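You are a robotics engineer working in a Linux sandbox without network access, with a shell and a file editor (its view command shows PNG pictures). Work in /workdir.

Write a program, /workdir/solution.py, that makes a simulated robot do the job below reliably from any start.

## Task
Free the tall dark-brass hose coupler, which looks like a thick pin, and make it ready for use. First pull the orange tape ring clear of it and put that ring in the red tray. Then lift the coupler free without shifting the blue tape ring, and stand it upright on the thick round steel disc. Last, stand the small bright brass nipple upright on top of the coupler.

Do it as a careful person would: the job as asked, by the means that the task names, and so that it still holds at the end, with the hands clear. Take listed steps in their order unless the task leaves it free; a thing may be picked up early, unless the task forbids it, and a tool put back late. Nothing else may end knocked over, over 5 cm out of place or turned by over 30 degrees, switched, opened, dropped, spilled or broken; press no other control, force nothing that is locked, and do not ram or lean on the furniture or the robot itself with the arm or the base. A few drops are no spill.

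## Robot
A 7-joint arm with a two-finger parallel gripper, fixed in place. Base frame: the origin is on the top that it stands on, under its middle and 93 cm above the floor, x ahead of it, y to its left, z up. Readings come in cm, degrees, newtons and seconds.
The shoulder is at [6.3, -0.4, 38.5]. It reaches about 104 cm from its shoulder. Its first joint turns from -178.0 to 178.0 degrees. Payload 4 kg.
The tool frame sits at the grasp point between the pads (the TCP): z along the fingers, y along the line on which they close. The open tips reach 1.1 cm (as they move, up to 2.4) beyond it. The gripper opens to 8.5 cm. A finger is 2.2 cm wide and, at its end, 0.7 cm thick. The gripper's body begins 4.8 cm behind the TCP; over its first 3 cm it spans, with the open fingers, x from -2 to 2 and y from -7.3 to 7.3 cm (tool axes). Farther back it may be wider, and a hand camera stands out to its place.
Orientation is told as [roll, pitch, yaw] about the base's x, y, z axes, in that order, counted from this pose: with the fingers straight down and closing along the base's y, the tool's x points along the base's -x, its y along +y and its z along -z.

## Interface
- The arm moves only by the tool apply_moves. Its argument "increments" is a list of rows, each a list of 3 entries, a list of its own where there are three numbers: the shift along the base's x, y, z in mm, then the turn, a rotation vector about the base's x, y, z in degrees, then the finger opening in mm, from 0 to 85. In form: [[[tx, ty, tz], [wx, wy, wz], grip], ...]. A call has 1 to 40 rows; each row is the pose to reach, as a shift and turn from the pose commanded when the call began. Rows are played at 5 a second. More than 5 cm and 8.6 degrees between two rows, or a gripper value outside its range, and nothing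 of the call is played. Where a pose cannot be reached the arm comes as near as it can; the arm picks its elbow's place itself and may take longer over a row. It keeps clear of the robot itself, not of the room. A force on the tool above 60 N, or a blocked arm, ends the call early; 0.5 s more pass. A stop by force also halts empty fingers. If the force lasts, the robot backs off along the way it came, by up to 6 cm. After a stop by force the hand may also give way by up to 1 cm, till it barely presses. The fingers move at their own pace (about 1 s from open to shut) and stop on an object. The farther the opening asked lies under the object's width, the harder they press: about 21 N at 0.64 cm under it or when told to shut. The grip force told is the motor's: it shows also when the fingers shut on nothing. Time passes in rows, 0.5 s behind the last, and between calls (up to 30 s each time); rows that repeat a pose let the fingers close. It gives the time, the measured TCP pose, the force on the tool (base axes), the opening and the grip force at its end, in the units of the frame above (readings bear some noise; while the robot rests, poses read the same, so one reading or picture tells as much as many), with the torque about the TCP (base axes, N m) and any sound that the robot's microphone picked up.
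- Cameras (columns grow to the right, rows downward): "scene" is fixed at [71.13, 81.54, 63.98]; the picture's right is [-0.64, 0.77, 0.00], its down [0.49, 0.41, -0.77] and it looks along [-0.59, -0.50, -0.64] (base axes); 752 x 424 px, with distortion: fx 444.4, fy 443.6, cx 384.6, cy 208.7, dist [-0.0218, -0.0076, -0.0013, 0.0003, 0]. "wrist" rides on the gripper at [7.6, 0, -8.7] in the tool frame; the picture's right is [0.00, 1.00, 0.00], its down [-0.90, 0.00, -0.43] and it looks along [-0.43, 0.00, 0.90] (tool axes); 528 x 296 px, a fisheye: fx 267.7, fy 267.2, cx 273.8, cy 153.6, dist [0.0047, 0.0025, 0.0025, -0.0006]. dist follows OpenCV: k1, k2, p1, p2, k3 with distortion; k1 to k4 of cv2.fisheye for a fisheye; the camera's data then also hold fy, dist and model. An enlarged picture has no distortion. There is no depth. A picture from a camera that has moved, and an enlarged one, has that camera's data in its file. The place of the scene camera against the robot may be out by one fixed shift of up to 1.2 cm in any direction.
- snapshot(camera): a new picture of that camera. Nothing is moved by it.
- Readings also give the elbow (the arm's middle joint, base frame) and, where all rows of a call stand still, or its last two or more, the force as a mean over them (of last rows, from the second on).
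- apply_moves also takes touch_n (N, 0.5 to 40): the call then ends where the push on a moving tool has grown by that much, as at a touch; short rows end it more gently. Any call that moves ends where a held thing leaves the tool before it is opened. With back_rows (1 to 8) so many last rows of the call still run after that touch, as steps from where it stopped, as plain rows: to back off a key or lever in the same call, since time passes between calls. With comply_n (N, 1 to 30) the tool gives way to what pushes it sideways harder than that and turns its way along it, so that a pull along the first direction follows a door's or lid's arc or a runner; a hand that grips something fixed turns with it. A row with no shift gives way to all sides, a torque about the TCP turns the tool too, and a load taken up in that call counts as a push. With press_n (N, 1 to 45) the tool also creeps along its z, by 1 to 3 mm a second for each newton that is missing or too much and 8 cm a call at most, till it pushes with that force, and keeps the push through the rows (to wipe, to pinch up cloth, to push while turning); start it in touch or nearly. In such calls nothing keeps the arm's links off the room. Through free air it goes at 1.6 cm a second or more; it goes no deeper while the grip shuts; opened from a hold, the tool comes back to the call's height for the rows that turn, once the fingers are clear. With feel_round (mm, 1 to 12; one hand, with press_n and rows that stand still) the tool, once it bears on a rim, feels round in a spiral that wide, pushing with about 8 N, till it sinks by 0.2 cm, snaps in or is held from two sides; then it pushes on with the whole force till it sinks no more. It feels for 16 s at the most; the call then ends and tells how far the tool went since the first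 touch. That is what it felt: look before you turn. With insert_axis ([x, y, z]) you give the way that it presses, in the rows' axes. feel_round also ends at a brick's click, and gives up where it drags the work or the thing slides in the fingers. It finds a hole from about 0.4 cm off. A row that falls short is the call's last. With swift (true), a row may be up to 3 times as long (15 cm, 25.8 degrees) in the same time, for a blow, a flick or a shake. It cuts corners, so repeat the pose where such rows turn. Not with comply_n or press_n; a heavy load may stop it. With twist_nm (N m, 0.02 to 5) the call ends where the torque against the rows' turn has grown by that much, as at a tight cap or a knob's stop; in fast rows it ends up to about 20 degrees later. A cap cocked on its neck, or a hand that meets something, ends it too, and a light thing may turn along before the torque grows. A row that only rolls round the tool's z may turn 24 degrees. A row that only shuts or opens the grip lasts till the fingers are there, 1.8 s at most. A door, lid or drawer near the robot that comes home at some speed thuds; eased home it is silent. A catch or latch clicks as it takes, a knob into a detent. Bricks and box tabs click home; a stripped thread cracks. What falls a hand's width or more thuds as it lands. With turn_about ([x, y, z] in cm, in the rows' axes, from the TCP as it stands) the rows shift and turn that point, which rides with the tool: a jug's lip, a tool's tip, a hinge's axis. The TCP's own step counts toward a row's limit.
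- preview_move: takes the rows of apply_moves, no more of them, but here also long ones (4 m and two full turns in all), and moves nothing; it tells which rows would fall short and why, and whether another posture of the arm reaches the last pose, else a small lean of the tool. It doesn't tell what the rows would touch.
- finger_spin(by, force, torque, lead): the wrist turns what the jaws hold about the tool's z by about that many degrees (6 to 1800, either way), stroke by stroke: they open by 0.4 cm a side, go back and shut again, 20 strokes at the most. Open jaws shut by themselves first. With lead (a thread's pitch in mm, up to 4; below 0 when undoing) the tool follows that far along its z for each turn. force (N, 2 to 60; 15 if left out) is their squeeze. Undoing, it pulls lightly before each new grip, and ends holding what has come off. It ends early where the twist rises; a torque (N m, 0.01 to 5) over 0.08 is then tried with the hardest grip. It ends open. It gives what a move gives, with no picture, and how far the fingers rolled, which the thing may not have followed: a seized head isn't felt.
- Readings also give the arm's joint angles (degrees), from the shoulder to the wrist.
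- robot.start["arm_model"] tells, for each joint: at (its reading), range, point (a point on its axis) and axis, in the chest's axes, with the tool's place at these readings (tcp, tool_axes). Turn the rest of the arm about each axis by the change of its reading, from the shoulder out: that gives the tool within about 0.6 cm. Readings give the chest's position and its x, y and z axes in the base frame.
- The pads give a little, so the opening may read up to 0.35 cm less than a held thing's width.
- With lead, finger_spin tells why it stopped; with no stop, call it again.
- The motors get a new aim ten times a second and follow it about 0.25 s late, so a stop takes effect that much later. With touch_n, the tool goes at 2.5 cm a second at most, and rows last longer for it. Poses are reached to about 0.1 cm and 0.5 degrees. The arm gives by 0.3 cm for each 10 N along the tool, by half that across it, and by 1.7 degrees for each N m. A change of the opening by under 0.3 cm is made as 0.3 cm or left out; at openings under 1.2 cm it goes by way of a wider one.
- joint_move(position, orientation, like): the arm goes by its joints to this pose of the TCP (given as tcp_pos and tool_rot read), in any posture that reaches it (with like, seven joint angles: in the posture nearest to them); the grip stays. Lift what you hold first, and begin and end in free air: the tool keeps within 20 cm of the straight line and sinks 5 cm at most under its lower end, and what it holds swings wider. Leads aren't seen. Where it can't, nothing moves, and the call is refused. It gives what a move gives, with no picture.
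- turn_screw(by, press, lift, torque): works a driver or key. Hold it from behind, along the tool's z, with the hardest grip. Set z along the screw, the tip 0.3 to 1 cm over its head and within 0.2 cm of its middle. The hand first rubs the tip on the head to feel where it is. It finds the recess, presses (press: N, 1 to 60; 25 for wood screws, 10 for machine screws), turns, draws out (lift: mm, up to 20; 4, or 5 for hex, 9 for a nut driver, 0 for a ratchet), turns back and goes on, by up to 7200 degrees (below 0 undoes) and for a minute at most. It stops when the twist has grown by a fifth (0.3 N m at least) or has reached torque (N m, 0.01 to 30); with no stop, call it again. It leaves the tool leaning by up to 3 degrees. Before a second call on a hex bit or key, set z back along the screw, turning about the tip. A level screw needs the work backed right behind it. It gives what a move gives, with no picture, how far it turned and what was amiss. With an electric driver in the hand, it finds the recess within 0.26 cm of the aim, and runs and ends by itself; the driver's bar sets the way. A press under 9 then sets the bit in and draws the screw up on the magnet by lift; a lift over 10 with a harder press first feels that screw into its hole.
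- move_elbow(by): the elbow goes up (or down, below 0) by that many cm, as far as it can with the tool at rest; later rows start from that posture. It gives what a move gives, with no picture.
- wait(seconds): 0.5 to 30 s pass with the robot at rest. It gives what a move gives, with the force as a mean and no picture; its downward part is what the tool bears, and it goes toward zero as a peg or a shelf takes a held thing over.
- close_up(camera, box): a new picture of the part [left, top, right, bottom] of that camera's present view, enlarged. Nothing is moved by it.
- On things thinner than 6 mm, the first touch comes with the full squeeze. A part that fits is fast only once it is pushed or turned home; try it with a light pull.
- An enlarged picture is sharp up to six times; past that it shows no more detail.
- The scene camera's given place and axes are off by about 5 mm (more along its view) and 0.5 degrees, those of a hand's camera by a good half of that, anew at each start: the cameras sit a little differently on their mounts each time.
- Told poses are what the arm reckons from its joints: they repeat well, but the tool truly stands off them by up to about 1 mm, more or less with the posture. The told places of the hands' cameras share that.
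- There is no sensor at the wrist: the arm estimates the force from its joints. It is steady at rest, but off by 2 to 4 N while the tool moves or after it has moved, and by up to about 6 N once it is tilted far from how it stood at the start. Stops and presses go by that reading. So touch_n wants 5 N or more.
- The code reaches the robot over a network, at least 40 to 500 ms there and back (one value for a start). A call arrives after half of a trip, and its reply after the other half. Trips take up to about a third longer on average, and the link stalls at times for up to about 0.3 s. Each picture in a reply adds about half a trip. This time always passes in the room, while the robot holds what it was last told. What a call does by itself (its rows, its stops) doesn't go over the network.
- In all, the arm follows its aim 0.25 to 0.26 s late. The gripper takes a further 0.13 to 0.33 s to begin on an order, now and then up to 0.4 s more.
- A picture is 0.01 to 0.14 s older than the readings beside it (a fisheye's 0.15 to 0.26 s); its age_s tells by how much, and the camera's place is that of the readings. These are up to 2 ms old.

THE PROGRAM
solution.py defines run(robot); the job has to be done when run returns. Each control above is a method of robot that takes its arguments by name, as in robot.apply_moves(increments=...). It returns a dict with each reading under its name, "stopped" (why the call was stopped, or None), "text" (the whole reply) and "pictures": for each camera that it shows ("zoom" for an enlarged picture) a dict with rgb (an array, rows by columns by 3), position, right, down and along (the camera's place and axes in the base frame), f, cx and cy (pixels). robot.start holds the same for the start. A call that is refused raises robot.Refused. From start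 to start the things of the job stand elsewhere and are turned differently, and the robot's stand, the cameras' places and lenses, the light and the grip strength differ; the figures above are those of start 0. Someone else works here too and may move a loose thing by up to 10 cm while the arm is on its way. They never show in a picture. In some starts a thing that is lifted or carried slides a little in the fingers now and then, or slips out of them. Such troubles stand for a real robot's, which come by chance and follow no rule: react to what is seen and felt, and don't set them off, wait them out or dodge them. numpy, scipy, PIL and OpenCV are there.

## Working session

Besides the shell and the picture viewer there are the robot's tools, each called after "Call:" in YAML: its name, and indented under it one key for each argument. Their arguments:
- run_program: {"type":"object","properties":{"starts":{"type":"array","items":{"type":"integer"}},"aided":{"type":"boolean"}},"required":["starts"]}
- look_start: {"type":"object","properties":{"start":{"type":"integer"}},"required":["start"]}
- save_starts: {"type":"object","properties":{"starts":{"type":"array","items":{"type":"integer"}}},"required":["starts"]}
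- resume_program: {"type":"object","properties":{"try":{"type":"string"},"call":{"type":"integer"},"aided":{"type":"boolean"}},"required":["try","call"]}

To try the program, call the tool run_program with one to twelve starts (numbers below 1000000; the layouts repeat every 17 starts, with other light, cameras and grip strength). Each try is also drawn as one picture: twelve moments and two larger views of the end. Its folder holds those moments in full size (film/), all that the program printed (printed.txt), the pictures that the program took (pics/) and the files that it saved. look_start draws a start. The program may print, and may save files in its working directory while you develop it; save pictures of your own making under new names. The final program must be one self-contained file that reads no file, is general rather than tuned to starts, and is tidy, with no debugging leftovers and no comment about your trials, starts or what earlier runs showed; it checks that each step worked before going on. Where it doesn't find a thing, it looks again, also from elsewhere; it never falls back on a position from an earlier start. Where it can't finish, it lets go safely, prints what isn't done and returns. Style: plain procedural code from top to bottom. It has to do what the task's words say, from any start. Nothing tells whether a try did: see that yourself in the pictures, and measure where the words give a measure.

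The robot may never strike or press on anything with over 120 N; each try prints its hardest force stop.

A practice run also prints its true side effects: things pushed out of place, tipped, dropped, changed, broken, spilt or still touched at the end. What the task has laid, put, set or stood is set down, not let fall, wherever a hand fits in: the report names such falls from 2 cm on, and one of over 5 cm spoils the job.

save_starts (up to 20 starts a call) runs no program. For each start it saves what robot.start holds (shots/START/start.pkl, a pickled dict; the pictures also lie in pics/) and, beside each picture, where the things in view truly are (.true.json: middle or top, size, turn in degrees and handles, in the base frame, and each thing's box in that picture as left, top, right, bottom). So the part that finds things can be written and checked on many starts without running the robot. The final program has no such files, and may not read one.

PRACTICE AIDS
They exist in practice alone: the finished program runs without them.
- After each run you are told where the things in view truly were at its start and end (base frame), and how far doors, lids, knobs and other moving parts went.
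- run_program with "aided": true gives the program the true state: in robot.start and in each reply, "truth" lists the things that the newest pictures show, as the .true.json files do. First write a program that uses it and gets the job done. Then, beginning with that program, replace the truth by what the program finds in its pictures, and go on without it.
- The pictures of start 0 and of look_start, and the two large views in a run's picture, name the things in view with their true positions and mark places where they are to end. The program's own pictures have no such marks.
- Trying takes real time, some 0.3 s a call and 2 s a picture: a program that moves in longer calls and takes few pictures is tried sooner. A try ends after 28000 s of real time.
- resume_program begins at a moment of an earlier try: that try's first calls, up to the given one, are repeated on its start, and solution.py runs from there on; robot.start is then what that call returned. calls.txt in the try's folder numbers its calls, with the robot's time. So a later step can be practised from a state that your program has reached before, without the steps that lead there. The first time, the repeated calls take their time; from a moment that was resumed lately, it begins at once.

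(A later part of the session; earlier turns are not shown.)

View /workdir/m.png

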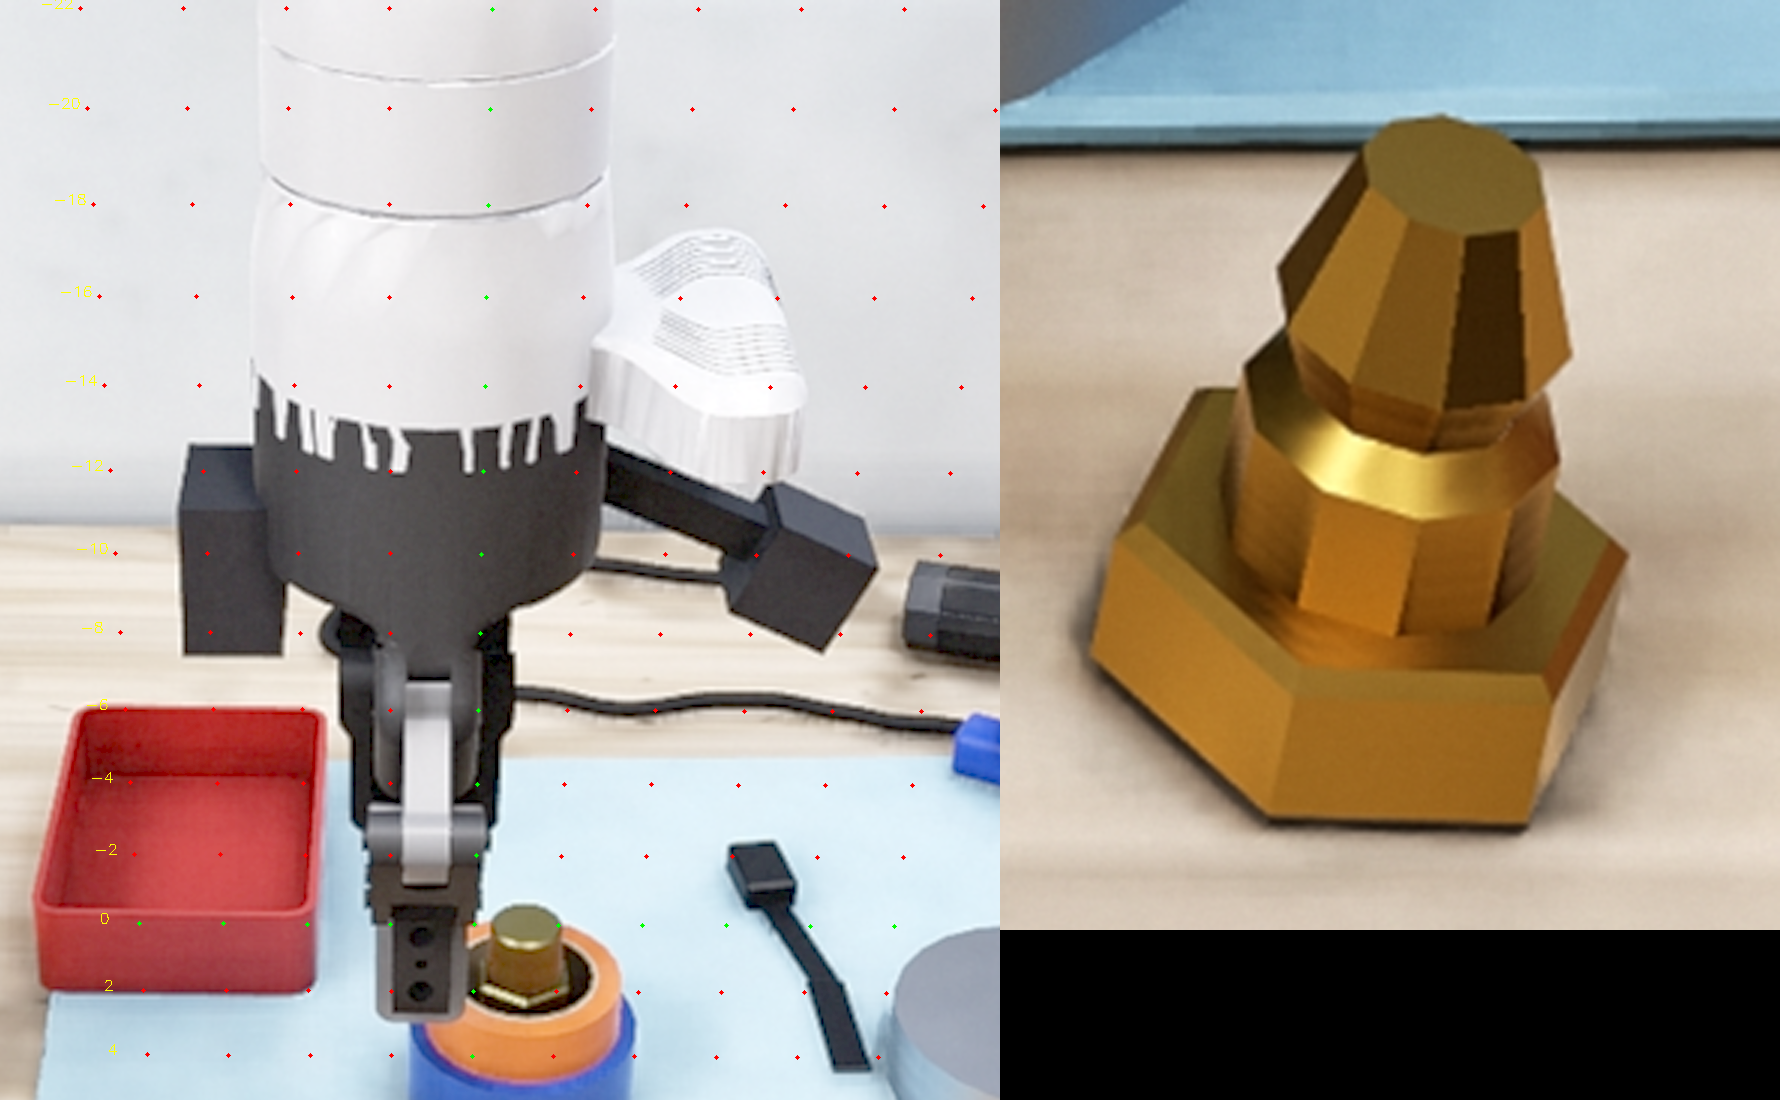

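```bash
cd /workdir; cat > solution.py <<'E'
import numpy as np, time
from scipy.spatial.transform import Rotation as Rot
R0=np.diag([-1.,1,-1]); UP=np.array([0,0,1.])
def rot_of(r): return Rot.from_euler('xyz',r['tool_rot'],degrees=True).as_matrix()@R0
def frame(head,lean):
    h,l=np.radians([head,lean]);u=np.array([np.cos(h),np.sin(h),0])
    z=np.sin(l)*u-np.cos(l)*UP;x=np.cos(l)*u+np.sin(l)*UP
    return np.column_stack([x,np.cross(z,x),z])
S={}
def tip(w): return np.sqrt(5.75**2-(w/2-.55)**2)-3.3
def fmt(n):
    for t in S['r'].get('truth',[]):
        if n in t['name']: return f"{n} {t['centre']} t{t['tilt']} y{t['yaw']}"
    return n+' ?'
def go(robot,p=None,R=None,g=None,step=3.0,hold=1,**kw):
    p0,Ra=S['p'],S['R']
    p=p0 if p is None else np.array(p,float); R=Ra if R is None else R
    g=S['g'] if g is None else g
    w=Rot.from_matrix(R@Ra.T).as_rotvec(degrees=True)
    n=int(max(1,np.ceil(np.linalg.norm(p-p0)/step),np.ceil(np.linalg.norm(w)/7)))
    rows=[[list((p-p0)*10*k/n),list(w*k/n),g] for k in list(range(1,n+1))+[n]*hold]
    r=S['r']=robot.apply_moves(increments=rows,**kw)
    e=np.array(r['tcp_pos'])-p;er=Rot.from_matrix(rot_of(r)@R.T).as_rotvec(degrees=True)
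    S['p'],S['R'],S['g']=p,R,g
    if r['stopped']: S['p'],S['R']=np.array(r['tcp_pos']),rot_of(r)
    extra={k:v for k,v in r.items() if k not in ['stopped', 'text', 't', 'tcp_pos', 'tool_rot', 'ft_force', 'ft_torque', 'grip_width', 'finger_force', 'joint angles', 'elbow', "joints allow a turn about the tool's z of", 'chest position', 'chest axes', 'truth', 'pictures']}
    print(r['t'],'go',p.round(2),'e',e.round(2),er.round(1),'F',r['ft_force'],'w',r['grip_width'],r['finger_force'],r['stopped'] or '',extra or '',fmt(S['focus']))
    return r
def proj(pic,P):
    d=np.array(P)-pic['position'];c=np.array([d@pic['right'],d@pic['down'],d@pic['along']])
    if pic.get('model')=='fisheye':
        r=np.hypot(*c[:2]);th=np.arctan2(r,c[2]);return np.array([pic['cx'],pic['cy']])+pic['f']*th*c[:2]/r
    return np.array([pic['cx'],pic['cy']])+pic['f']*c[:2]/c[2]
def zoom(robot,cam,P,rad):
    pic=robot.snapshot(camera=cam)['pictures'][cam] if cam=='wrist' else robot.start['pictures'][cam]
    c=proj(pic,P);r=rad*pic['f']/np.linalg.norm(np.array(P)-pic['position'])
    H,W=pic['rgb'].shape[:2]
    box=[max(0,int(c[0]-r)),max(0,int(c[1]-r)),min(W,int(c[0]+r)),min(H,int(c[1]+r))]
    try: S['r']['truth']=robot.close_up(camera=cam,box=box)['truth']
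    except robot.Refused as e: print('refused',box,e)
def T(n):
    return [t for t in S['r']['truth'] if n in t['name']][0]
def C(n): return np.array(T(n)['centre'])
def az(p): return np.degrees(np.arctan2(p[1],p[0]-6))
def need(p,head):
    for l in range(0,70,2):
        if np.linalg.norm(p-31*frame(head,l)[:,2]-[6.3,-.4,38.5])<71: return l
def pinch(axis_xy,low,R,w):
    l=np.arcsin(R[2,0]); xo=-1.1*min(1,np.degrees(l)/45)*0.7
    corner=R@[-1.1,0,tip(w)]; mid=R@[xo,0,tip(w)-0.6*(1-np.degrees(l)/45)]
    return np.array([axis_xy[0]-mid[0],axis_xy[1]-mid[1],low-corner[2]])
def run(robot):
    r=S['r']=robot.start;S.update(p=np.array(r['tcp_pos']),R=rot_of(r),g=85,focus='orange')
    c=C('orange');R=frame(az(c),0)
    go(robot,[c[0],c[1],14],R);zoom(robot,'wrist',c,5);c=C('orange')
    go(robot,[c[0],c[1],5.55],step=1.5)
    go(robot,g=55,hold=3)
    go(robot,[c[0],c[1],11.5],step=1)
    zoom(robot,'wrist',S['p'],5);zoom(robot,'scene',c+[0,0,3],7)
    t=C('tray');h=T('tray')['yaw']+90;h=az(t)+(h-az(t)+90)%180-90
    go(robot,[t[0],t[1],11.5],frame(h,0),step=2);zoom(robot,'wrist',t,9);t=C('tray')
    go(robot,[t[0],t[1],4],step=1.5)
    go(robot,[t[0],t[1],2],step=.3,touch_n=6)
    go(robot,hold=3)
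    go(robot,g=76,hold=2);zoom(robot,'scene',t,9)
    go(robot,S['p']+[0,0,11]);zoom(robot,'wrist',t,9)
    S['focus']='coupler'
    c=C('coupler');d=C('flange');l=max(15,need(d+[0,0,12],az(d)));print('lean',l)
    R=frame(az(c),l);p=pinch(c,5.5,R,2.4)
    go(robot,p+[0,0,5],R,50);zoom(robot,'wrist',c+[0,0,2],4);zoom(robot,'scene',c,6)
    go(robot,p,step=1);go(robot,g=0,hold=3)
    go(robot,p+[0,0,5],step=.8);zoom(robot,'wrist',c+[0,0,7],4);zoom(robot,'scene',c+[0,0,4],6)
    d=C('flange');R=frame(az(d),l);p=pinch(d,5.5+2.8,R,2.4)
    go(robot,p+[0,0,2.2],R,step=2);zoom(robot,'wrist',d+[0,0,3],7);d=C('flange');p=pinch(d,5.5+2.8,R,2.4)
    go(robot,p+[0,0,1],step=1)
    go(robot,p-[0,0,1],step=.25,touch_n=6)
    go(robot,hold=3)
    go(robot,g=50,hold=2)
    go(robot,S['p']+[0,0,6]);zoom(robot,'wrist',d+[0,0,7],3);zoom(robot,'scene',d+[0,0,5],6)
    S['focus']='nipple'
    n=C('nipple');h=az(n)+(25 if np.linalg.norm(n-d)<16 else 0);l=max(15,need(n+[0,0,5],h));print('lean',l,h)
    R=frame(h,l);p=pinch(n,n[2]-1.5+.85,R,1.4)
    go(robot,p+[0,0,14],R,36);go(robot,p+[0,0,4]);zoom(robot,'wrist',n,3);n=C('nipple');p=pinch(n,n[2]-1.5+.85,R,1.4)
    go(robot,p+[0,0,4]);go(robot,p,step=1,touch_n=8);go(robot,g=0,hold=3)
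    go(robot,p+[0,0,4],step=1);zoom(robot,'wrist',n+[0,0,4],2.5);zoom(robot,'scene',n+[0,0,4],4)
    go(robot,p+[0,0,12],step=2)
    c=C('coupler');p=pinch(c,10.1+.85,R,1.4)
    go(robot,p+[0,0,2],step=2);zoom(robot,'wrist',c+[0,0,5],3)
    go(robot,p+[0,0,.8],step=1)
    go(robot,p-[0,0,.8],step=.2,touch_n=5)
    go(robot,hold=3)
    go(robot,g=36,hold=2)
    go(robot,S['p']+[0,0,5]);zoom(robot,'wrist',c+[0,0,5],3);zoom(robot,'scene',c+[0,0,2],6)
E
```

```text
(no output)
```

Call:
run_program:
  starts: [5]
  aided: true

```text
start 5: the program ran to its end; ended at 66 s after 64 calls; force stops 0; side effects: air nipple was dropped, not set down; picture: runs/004_start5/film.png
truly, at the start (base frame, cm): nineteen millimetre orange insulating tape middle [19.8, 55.2, 4.2], turned -45.0 degrees; red sorting tray middle [2.8, 55.2, 2.1], turned -45.0 degrees; hose coupler middle [19.8, 55.2, 3.8], turned -45.0 degrees; steel flange middle [31.4, 68.2, 1.7], turned -45.0 degrees; hose nipple middle [39.2, 64.9, 1.5], turned -16.0 degrees; thirty millimetre blue insulating tape middle [19.8, 55.2, 1.8], turned -45.0 degrees; battery pack middle [-8.1, 32.9, 4.6], turned 45.0 degrees; repair mat middle [16.2, 63.6, 0.2], turned -43.0 degrees; battery holder middle [-8.1, 32.9, 1.0], turned 45.0 degrees
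truly, at the end (base frame, cm): nineteen millimetre orange insulating tape middle [2.8, 55.1, 1.7], turned -72.0 degrees; red sorting tray middle [2.8, 55.2, 2.1], turned -45.0 degrees; hose coupler middle [31.4, 68.2, 6.6], turned -50.0 degrees; steel flange middle [31.4, 68.2, 1.7], turned -45.0 degrees; hose nipple middle [38.0, 66.2, 1.5], turned 73.0 degrees; thirty millimetre blue insulating tape middle [19.8, 55.2, 1.8], turned -45.0 degrees; strap buckle middle [22.0, 67.6, 1.0], turned -35.0 degrees; repair mat middle [16.2, 63.6, 0.2], turned -43.0 degrees; tape dispenser middle [32.4, 87.4, 3.6], turned 19.0 degrees; black screwdriver middle [22.2, 66.0, -14.0], turned 133.0 degrees; torch middle [19.4, 94.3, 2.3], turned 24.0 degrees; orange screwdriver middle [18.5, 61.6, -14.0], turned 139.0 degrees; black cable middle [3.2, 79.8, 0.5]; first bench drawer middle [10.9, 56.3, -14.0], slid to 0.0 (shut 0.0, open 39.7); clamp jaw middle [53.1, 97.3, 0.8], turned -40.0 degrees; blue screwdriver middle [7.5, 46.9, -14.0], turned 143.0 degrees
truly, parts that move: first bench drawer slides from 0 (shut) to 397 (open) mm: 0 at the start, 0 to 0 on the way, 0 at the end; second bench drawer slides from 0 (shut) to 397 (open) mm: 0 at the start, 0 to 0 on the way, 0 at the end
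[0. 0. 0.] F [-0.6, -0.8, 0.6] w 2.42 36.6  {'mean force': [-0.51, -0.79, 0.75]} coupler [31.3, 68.2, 6.6] t0 y-49.0
40.7 go [31.27 67.94 10.94] e [0.   0.   0.01] [-0.  -0.  -0.5] F [-0.1, -0.4, -0.2] w 5.0 0.1  {'mean force': [-0.02, -0.53, -0.08]} coupler [31.4, 68.2, 6.6] t0 y-50.0
41.9 go [31.27 67.94 16.94] e [ 0.01 -0.05 -0.03] [-0.  -0.  -0.5] F [1.0, -1.1, -0.3] w 5.0 0.1   coupler [31.4, 68.2, 6.6] t0 y-50.0
lean 15 87.90770193125468
43.9 go [39.19 64.62 17.5 ] e [ 0.06 -0.05 -0.07] [-0.2  0.  -0.2] F [0.4, -1.4, 1.1] w 3.6 0.1   nipple [39.2, 64.9, 1.5] t0 y-16.0
45.5 go [39.19 64.62  7.5 ] e [ 0.05 -0.05 -0.01] [-0.2  0.  -0.2] F [-0.5, -2.7, 0.5] w 3.6 0.1   nipple [39.2, 64.9, 1.5] t0 y-16.0
46.8 go [39.19 64.62  7.5 ] e [ 0.06 -0.03  0.04] [-0.1  0.  -0.2] F [-0.6, -2.7, 0.5] w 3.6 0.2  {'mean force': [-0.56, -2.74, 0.5]} nipple [39.2, 64.9, 1.5] t0 y-16.0
49.2 go [39.19 64.62  3.5 ] e [ 0.02 -0.09 -0.06] [-0.2  0.  -0.2] F [0.6, -2.4, 0.1] w 3.6 0.0   nipple [39.2, 64.9, 1.5] t0 y-16.0
51.4 go [39.19 64.62  3.5 ] e [ 0.01 -0.08  0.01] [-0.2  0.1 -0.2] F [1.2, -2.7, 0.8] w 1.36 37.1  {'mean force': [1.2, -2.9, 0.46]} nipple [39.2, 64.9, 1.5] t1 y-16.0
53.0 go [39.19 64.62  7.5 ] e [ 0.02 -0.05  0.01] [-0.2  0.  -0.2] F [0.5, -3.0, -0.3] w 1.36 36.4   nipple [39.2, 64.9, 5.5] t1 y-16.0
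54.8 go [39.19 64.62 15.5 ] e [ 0.   -0.05  0.08] [-0.1  0.  -0.2] F [0.1, -1.6, 2.7] w 0.0 29.7 stopped in row 5: the held thing left the tool; the commanded pose is now the measured one {'stopped in row 5': 'the held thing left the tool; the commanded pose is now the measured one'} nipple [38.0, 66.2, 1.5] t0 y73.0
56.6 go [31.39 67.92 15.6 ] e [ 0.   -0.02  0.03] [-0.1  0.  -0. ] F [-0.2, -2.2, 0.4] w 0.0 29.7   nipple [38.0, 66.2, 1.5] t0 y73.0
58.0 go [31.39 67.92 14.4 ] e [ 0.01 -0.02 -0.01] [-0.1  0.1  0. ] F [0.5, -2.8, 1.0] w 0.0 29.5   nipple [38.0, 66.2, 1.5] t0 y73.0
60.6 go [31.39 67.92 12.8 ] e [ 0.03  0.04 -0.02] [-0.1  0.  -0. ] F [0.6, -1.5, 2.2] w 0.0 30.0   nipple [38.0, 66.2, 1.5] t0 y73.0
62.0 go [31.39 67.92 12.8 ] e [0.03 0.04 0.01] [-0.1  0.  -0. ] F [0.5, -1.6, 2.1] w 0.0 29.7  {'mean force': [0.61, -1.56, 2.11]} nipple [38.0, 66.2, 1.5] t0 y73.0
63.9 go [31.39 67.92 12.8 ] e [0.03 0.04 0.01] [-0.1  0.  -0. ] F [0.6, -1.7, 2.1] w 3.6 0.1  {'mean force': [0.6, -1.59, 2.13]} nipple [38.0, 66.2, 1.5] t0 y73.0
65.0 go [31.39 67.92 17.8 ] e [ 0.05 -0.04  0.02] [-0.1  0.  -0. ] F [1.3, -1.6, 1.6] w 3.6 0.0   nipple [38.0, 66.2, 1.5] t0 y73.0
```

```bash
cd /workdir; head -24 runs/004_start5/printed.txt | sed "s/{'mean force[^}]*}//" | cut -c1-250; cat > mont.py <<'E'
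import sys,cv2,numpy as np
out=sys.argv[1];cols=int(sys.argv[2]);W=int(sys.argv[3])
ims=[]
for f in sys.argv[4:]:
    im=cv2.imread(f);h,w=im.shape[:2]
    if w>h and 'zoom' in f: im=im[:,(w-h)//2:(w+h)//2];w=h
    s=W/max(h,w);im=cv2.resize(im,(int(w*s),int(h*s)),interpolation=cv2.INTER_AREA if s<1 else cv2.INTER_CUBIC)
    cv2.putText(im,f.split('/')[-1][:-4],(3,14),0,0.45,(0,255,0),1);ims.append(im)
H=max(i.shape[0] for i in ims)
ims=[np.pad(i,((0,H-i.shape[0]),(0,W-i.shape[1]),(0,0))) for i in ims]
while len(ims)%cols: ims.append(ims[0]*0)
cv2.imwrite(out,np.vstack([np.hstack(ims[i:i+cols]) for i in range(0,len(ims),cols)]))
E
python3 mont.py m.png 5 380 runs/004_start5/pics/*zoom.png
```

```text
3.8 go [19.8 55.2 14. ] e [ 0.03  0.01 -0.03] [-0.1 -0.1 -0.1] F [-0.6, -0.1, 1.8] w 8.5 0.0   orange [19.8, 55.2, 4.2] t0 y-45.0
6.2 go [19.8  55.2   5.55] e [ 0.05 -0.01 -0.06] [-0.1  0.   0. ] F [0.0, -1.1, -0.8] w 8.5 0.1   orange [19.8, 55.2, 4.2] t0 y-45.0
8.3 go [19.8  55.2   5.55] e [ 0.04 -0.02 -0.05] [-0.1  0.   0. ] F [-0.1, -1.3, -0.6] w 6.19 27.9   orange [19.8, 55.2, 4.3] t0 y-45.0
10.4 go [19.8 55.2 11.5] e [0.   0.04 0.05] [0. 0. 0.] F [0.0, -0.8, 1.4] w 6.09 20.8   orange [19.8, 55.2, 10.3] t0 y-41.0
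13.4 go [ 2.8 55.2 11.5] e [ 0.03 -0.02 -0.09] [-0.1 -0.1  0. ] F [0.2, -1.5, -0.3] w 6.09 21.1   orange [2.8, 55.1, 10.1] t0 y-72.0
15.6 go [ 2.8 55.2  4. ] e [ 0.04  0.01 -0.03] [-0.1 -0.1  0. ] F [-1.0, 0.0, 1.2] w 6.09 20.9   orange [2.8, 55.2, 2.7] t0 y-72.0
17.3 go [ 2.8 55.2  2. ] e [0.03 0.05 0.93] [-0.1 -0.1  0. ] F [-0.2, -0.2, 0.7] w 6.09 20.8 stopped in row 6: the force on the tool changed by as much as was asked; the commanded pose now lies on the row's line, as far along as the tool got {'stoppe
18.7 go [ 2.83 55.25  2.93] e [0. 0. 0.] [0. 0. 0.] F [-0.2, 0.0, 0.6] w 6.09 20.8   orange [2.8, 55.2, 1.7] t0 y-72.0
20.3 go [ 2.83 55.25  2.93] e [ 0.01 -0.05 -0.01] [0. 0. 0.] F [-0.9, -0.3, 1.2] w 7.59 0.1   orange [2.8, 55.1, 1.7] t0 y-72.0
22.1 go [ 2.83 55.25 13.93] e [ 0.02 -0.05  0.01] [0.1 0.1 0. ] F [0.4, -1.0, 1.0] w 7.59 0.0   orange [2.8, 55.1, 1.7] t0 y-72.0
lean 15
24.5 go [19.73 54.94 13.12] e [ 0.01 -0.08  0.  ] [ 0.   0.1 -0.1] F [-0.9, -1.3, 0.2] w 5.0 0.0   coupler [19.8, 55.2, 3.8] t0 y-45.0
26.8 go [19.73 54.94  8.12] e [-0.   -0.07  0.02] [ 0.   0.1 -0.2] F [0.0, -2.6, 0.8] w 5.0 0.0   coupler [19.8, 55.2, 3.8] t0 y-45.0
28.8 go [19.73 54.94  8.12] e [ 0.02 -0.07  0.02] [ 0.   0.1 -0.2] F [0.0, -2.5, 0.9] w 2.42 36.2   coupler [19.8, 55.2, 3.8] t0 y-45.0
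31.0 go [19.73 54.94 13.12] e [-0.05 -0.05  0.01] [ 0.   0.1 -0.2] F [1.4, -2.3, -1.2] w 2.42 36.3   coupler [19.7, 55.2, 8.8] t0 y-43.0
34.0 go [31.3  67.94 13.12] e [ 0.01 -0.1  -0.08] [ 0.1 -0.1  0.2] F [-0.3, -2.3, 0.7] w 2.42 36.6   coupler [31.4, 68.1, 8.7] t0 y-49.0
35.5 go [31.3  67.94 11.92] e [-0.03 -0.06 -0.04] [ 0.1 -0.1  0.2] F [0.4, -1.8, -1.2] w 2.42 36.7   coupler [31.3, 68.2, 7.6] t0 y-49.0
37.6 go [31.3  67.94  9.92] e [-0.03 -0.    1.02] [ 0.1 -0.1  0.2] F [-0.5, -0.8, 0.6] w 2.42 36.6 stopped in row 7: the force on the tool changed by as much as was asked; the commanded pose now lies on the row's line, as far along as the tool got {'
39.0 go [31.27 67.94 10.94] e [0. 0. 0.] [0. 0. 0.] F [-0.6, -0.8, 0.6] w 2.42 36.6   coupler [31.3, 68.2, 6.6] t0 y-49.0
40.7 go [31.27 67.94 10.94] e [0.   0.   0.01] [-0.  -0.  -0.5] F [-0.1, -0.4, -0.2] w 5.0 0.1   coupler [31.4, 68.2, 6.6] t0 y-50.0
41.9 go [31.27 67.94 16.94] e [ 0.01 -0.05 -0.03] [-0.  -0.  -0.5] F [1.0, -1.1, -0.3] w 5.0 0.1   coupler [31.4, 68.2, 6.6] t0 y-50.0
lean 15 87.90770193125468
43.9 go [39.19 64.62 17.5 ] e [ 0.06 -0.05 -0.07] [-0.2  0.  -0.2] F [0.4, -1.4, 1.1] w 3.6 0.1   nipple [39.2, 64.9, 1.5] t0 y-16.0
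45.5 go [39.19 64.62  7.5 ] e [ 0.05 -0.05 -0.01] [-0.2  0.  -0.2] F [-0.5, -2.7, 0.5] w 3.6 0.1   nipple [39.2, 64.9, 1.5] t0 y-16.0
```

View /workdir/m.png

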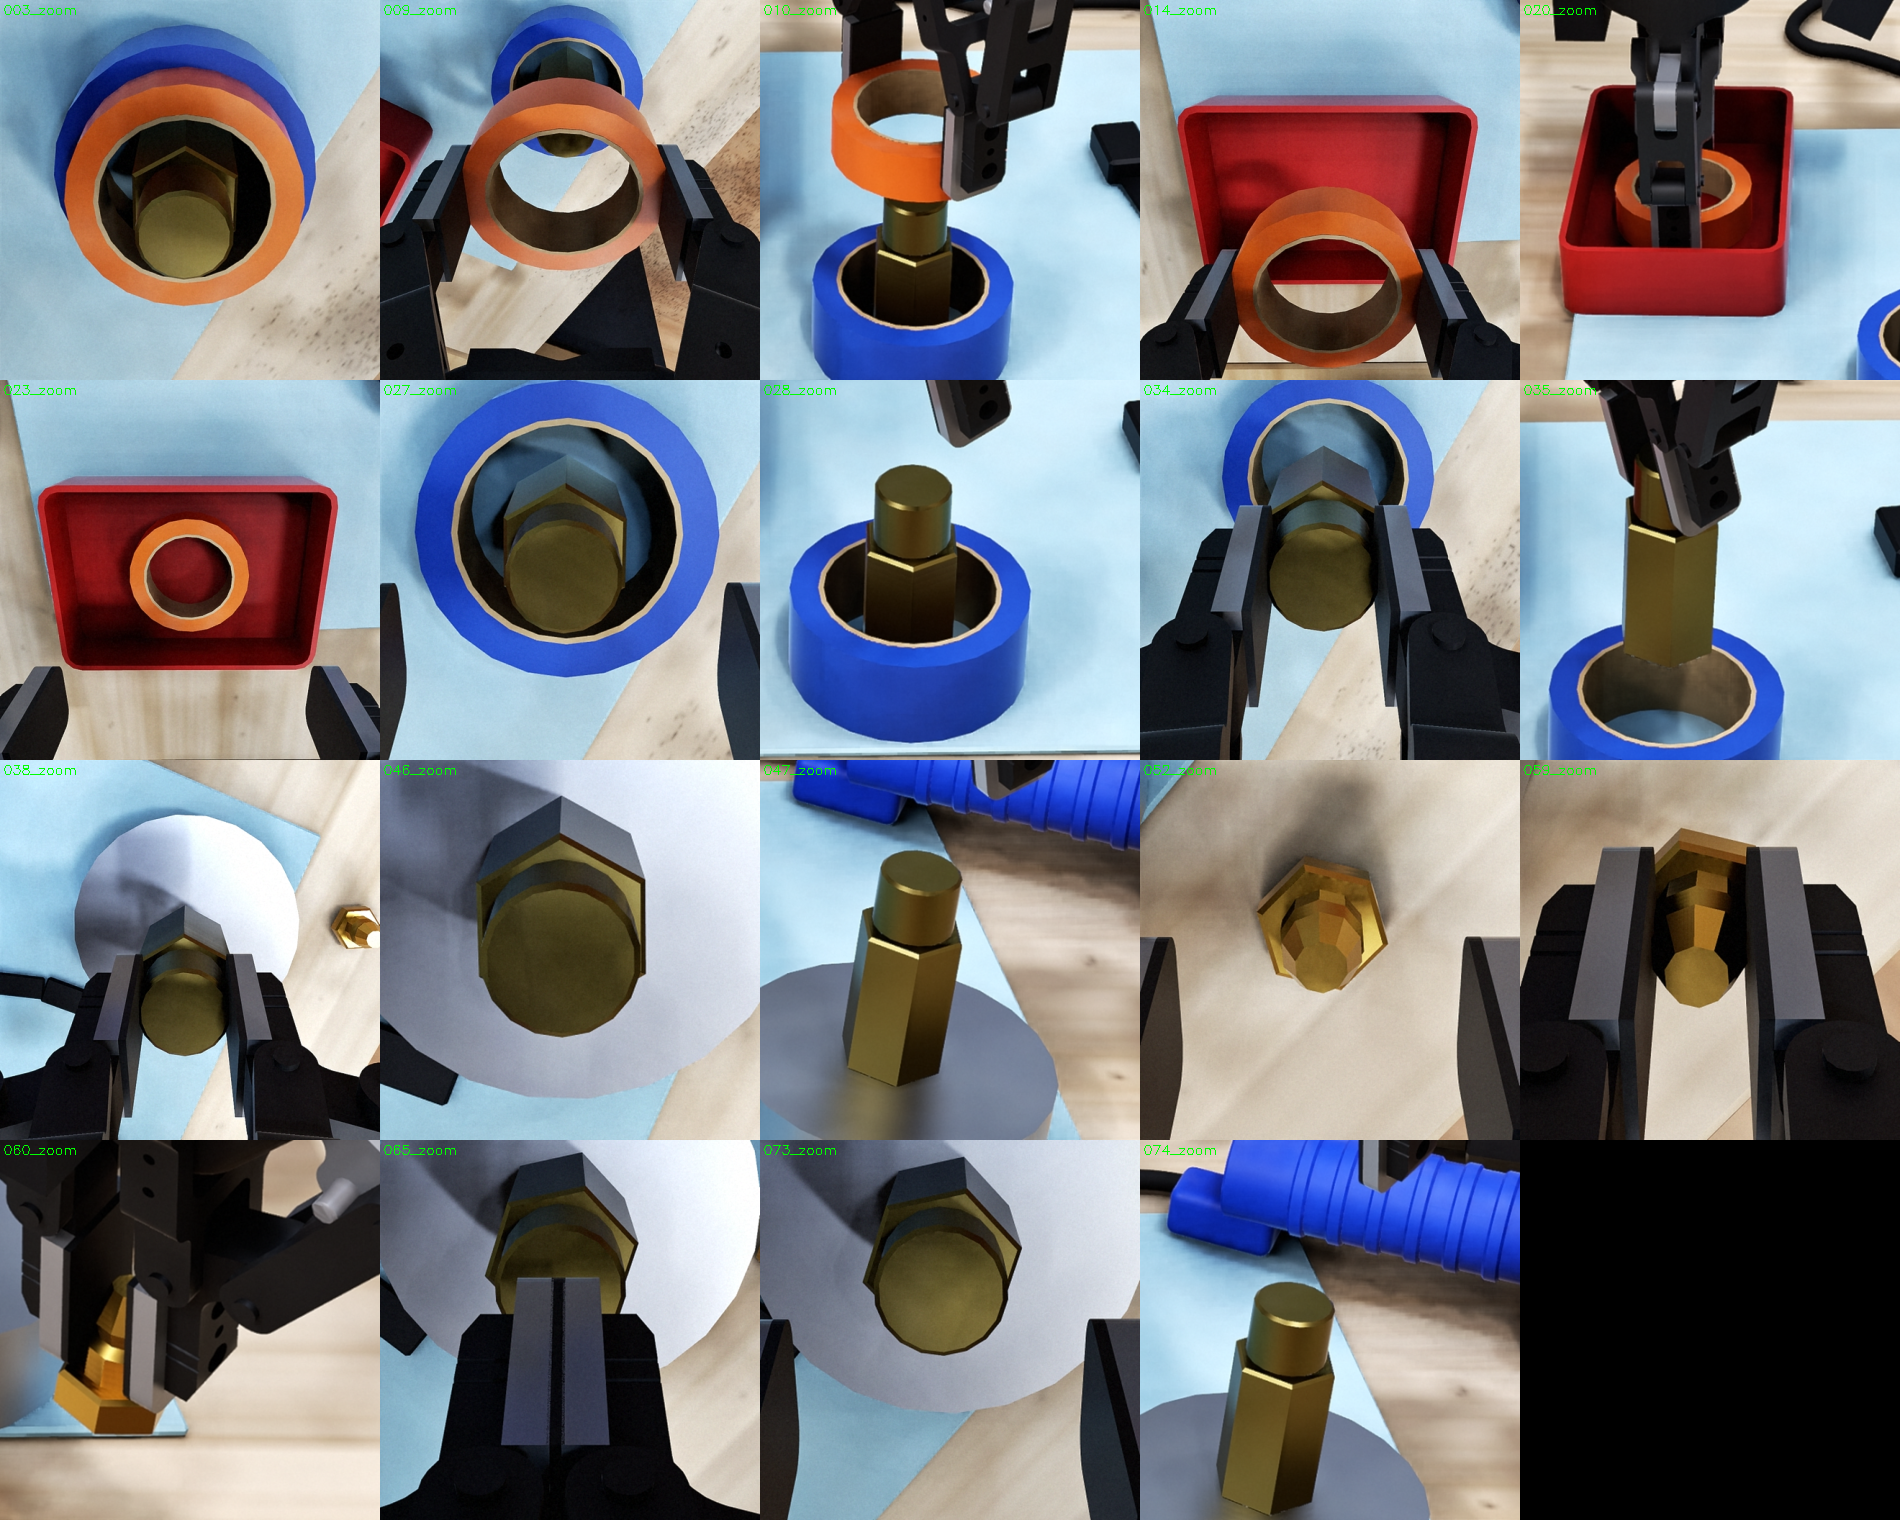

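```bash
cd /workdir; python3 - <<'E'
s=open('solution.py').read()
s=s[:s.index('def run(robot)')]
s=s.replace("    print(r['t'],'go'","    track(r)\n    log(r['t'],'go'").replace("extra or '',","{k:v for k,v in extra.items() if 'stopped' not in k and 'mean' not in k} or '',")
s=s.replace("print('refused'","log('refused'")
s+='''
F=open('log.txt','w');last={}
def log(*a): print(*a,file=F,flush=True)
def track(r):
    for t in r.get('truth',[]):
        if 'centre' in t and not any(k in t['name'] for k in [S['focus']]):
            c=np.array(t['centre']);o=last.get(t['name'])
            if o is not None and np.linalg.norm(c-o)>.25: log('   MOVED',t['name'],o,c,t.get('yaw'),t.get('tilt'))
        if 'centre' in t: last[t['name']]=np.array(t['centre'])
class Lost(Exception): pass
def carry(robot,*a,**k):
    r=go(robot,*a,**k)
    if r['grip_width']<.5 or 'left the tool' in (r['stopped'] or '') or (S['focus']=='orange' and r['grip_width']<5.8):
        raise Lost
def ring(robot):
    c=C('orange');R=frame(az(c),0)
    go(robot,[c[0],c[1],14],R,85);c=C('orange')
    go(robot,[c[0],c[1],14],R,85)
    go(robot,[c[0],c[1],c[2]+1.35],step=1.5,touch_n=10)
    go(robot,g=0,hold=1)
    carry(robot,[c[0],c[1],11.5],step=1)
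    t=C('tray');h=T('tray')['yaw']+90;h=az(t)+(h-az(t)+90)%180-90
    carry(robot,[t[0],t[1],11.5],frame(h,0),step=2);t=C('tray')
    carry(robot,[t[0],t[1],11.5])
    carry(robot,[t[0],t[1],4],step=1.5)
    carry(robot,[t[0],t[1],2],step=.3,touch_n=6)
    go(robot,g=76,hold=1)
    go(robot,S['p']+[0,0,11])
def coupler(robot):
    c=C('coupler');d=C('flange');l=max(15,need(d+[0,0,12],az(d)))
    R=frame(az(c),l);p=pinch(c,c[2]+1.7,R,2.4)
    go(robot,p+[0,0,5],R,50);c=C('coupler');p=pinch(c,c[2]+1.7,R,2.4)
    go(robot,p,step=1);go(robot,g=0,hold=1)
    carry(robot,p+[0,0,5],step=.8)
    d=C('flange');R=frame(az(d),l);p=pinch(d,5.5+2.8,R,2.4)
    carry(robot,p+[0,0,2.2],R,step=2);d=C('flange');p=pinch(d,5.5+2.8,R,2.4)
    carry(robot,p+[0,0,1.5],step=1);zoom(robot,'wrist',C('coupler')+[0,0,2],3.5)
    carry(robot,p-[0,0,1],step=.25,touch_n=6)
    go(robot,g=50,hold=1)
    go(robot,S['p']+[0,0,6])
def nipple(robot):
    n=C('nipple');d=C('coupler');h=az(n)+(25 if np.linalg.norm((n-d)[:2])<18 else 0);l=max(15,need(n+[0,0,4],h));log('lean',l,h)
    R=frame(h,l);p=pinch(n,n[2]-1.5+.85,R,1.4)
    go(robot,p+[0,0,14],R,36);n=C('nipple');p=pinch(n,n[2]-1.5+.85,R,1.4)
    go(robot,p+[0,0,4]);zoom(robot,'wrist',n,3);n=C('nipple');p=pinch(n,n[2]-1.5+.85,R,1.4)
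    go(robot,p+[0,0,4]);go(robot,p,step=1,touch_n=8);go(robot,g=0,hold=1)
    carry(robot,p+[0,0,4],step=1)
    carry(robot,p+[0,0,12],step=2)
    c=C('coupler');p=pinch(c,10.1+.85,R,1.4)
    carry(robot,p+[0,0,1.5],step=2);zoom(robot,'wrist',c+[0,0,5],3)
    carry(robot,p-[0,0,.8],step=.2,touch_n=5)
    go(robot,g=36,hold=1)
    go(robot,S['p']+[0,0,5]);zoom(robot,'wrist',c+[0,0,5],3)
def run(robot):
    r=S['r']=robot.start;S.update(p=np.array(r['tcp_pos']),R=rot_of(r),g=85,focus='orange');track(r)
    for name,f in (('orange',ring),('coupler',coupler),('nipple',nipple)):
        S['focus']=name
        for k in range(3):
            try: f(robot);break
            except Lost:
                go(robot,hold=5);go(robot,S['p']+[0,0,5],g=85);robot.snapshot(camera='scene');zoom(robot,'wrist',C(name),5);zoom(robot,'scene',C(name),5)
                print('LOST',fmt(name))
                if 10<T(name)['tilt']<170: break
'''
open('solution.py','w').write(s)
E
```

```text
(no output)
```

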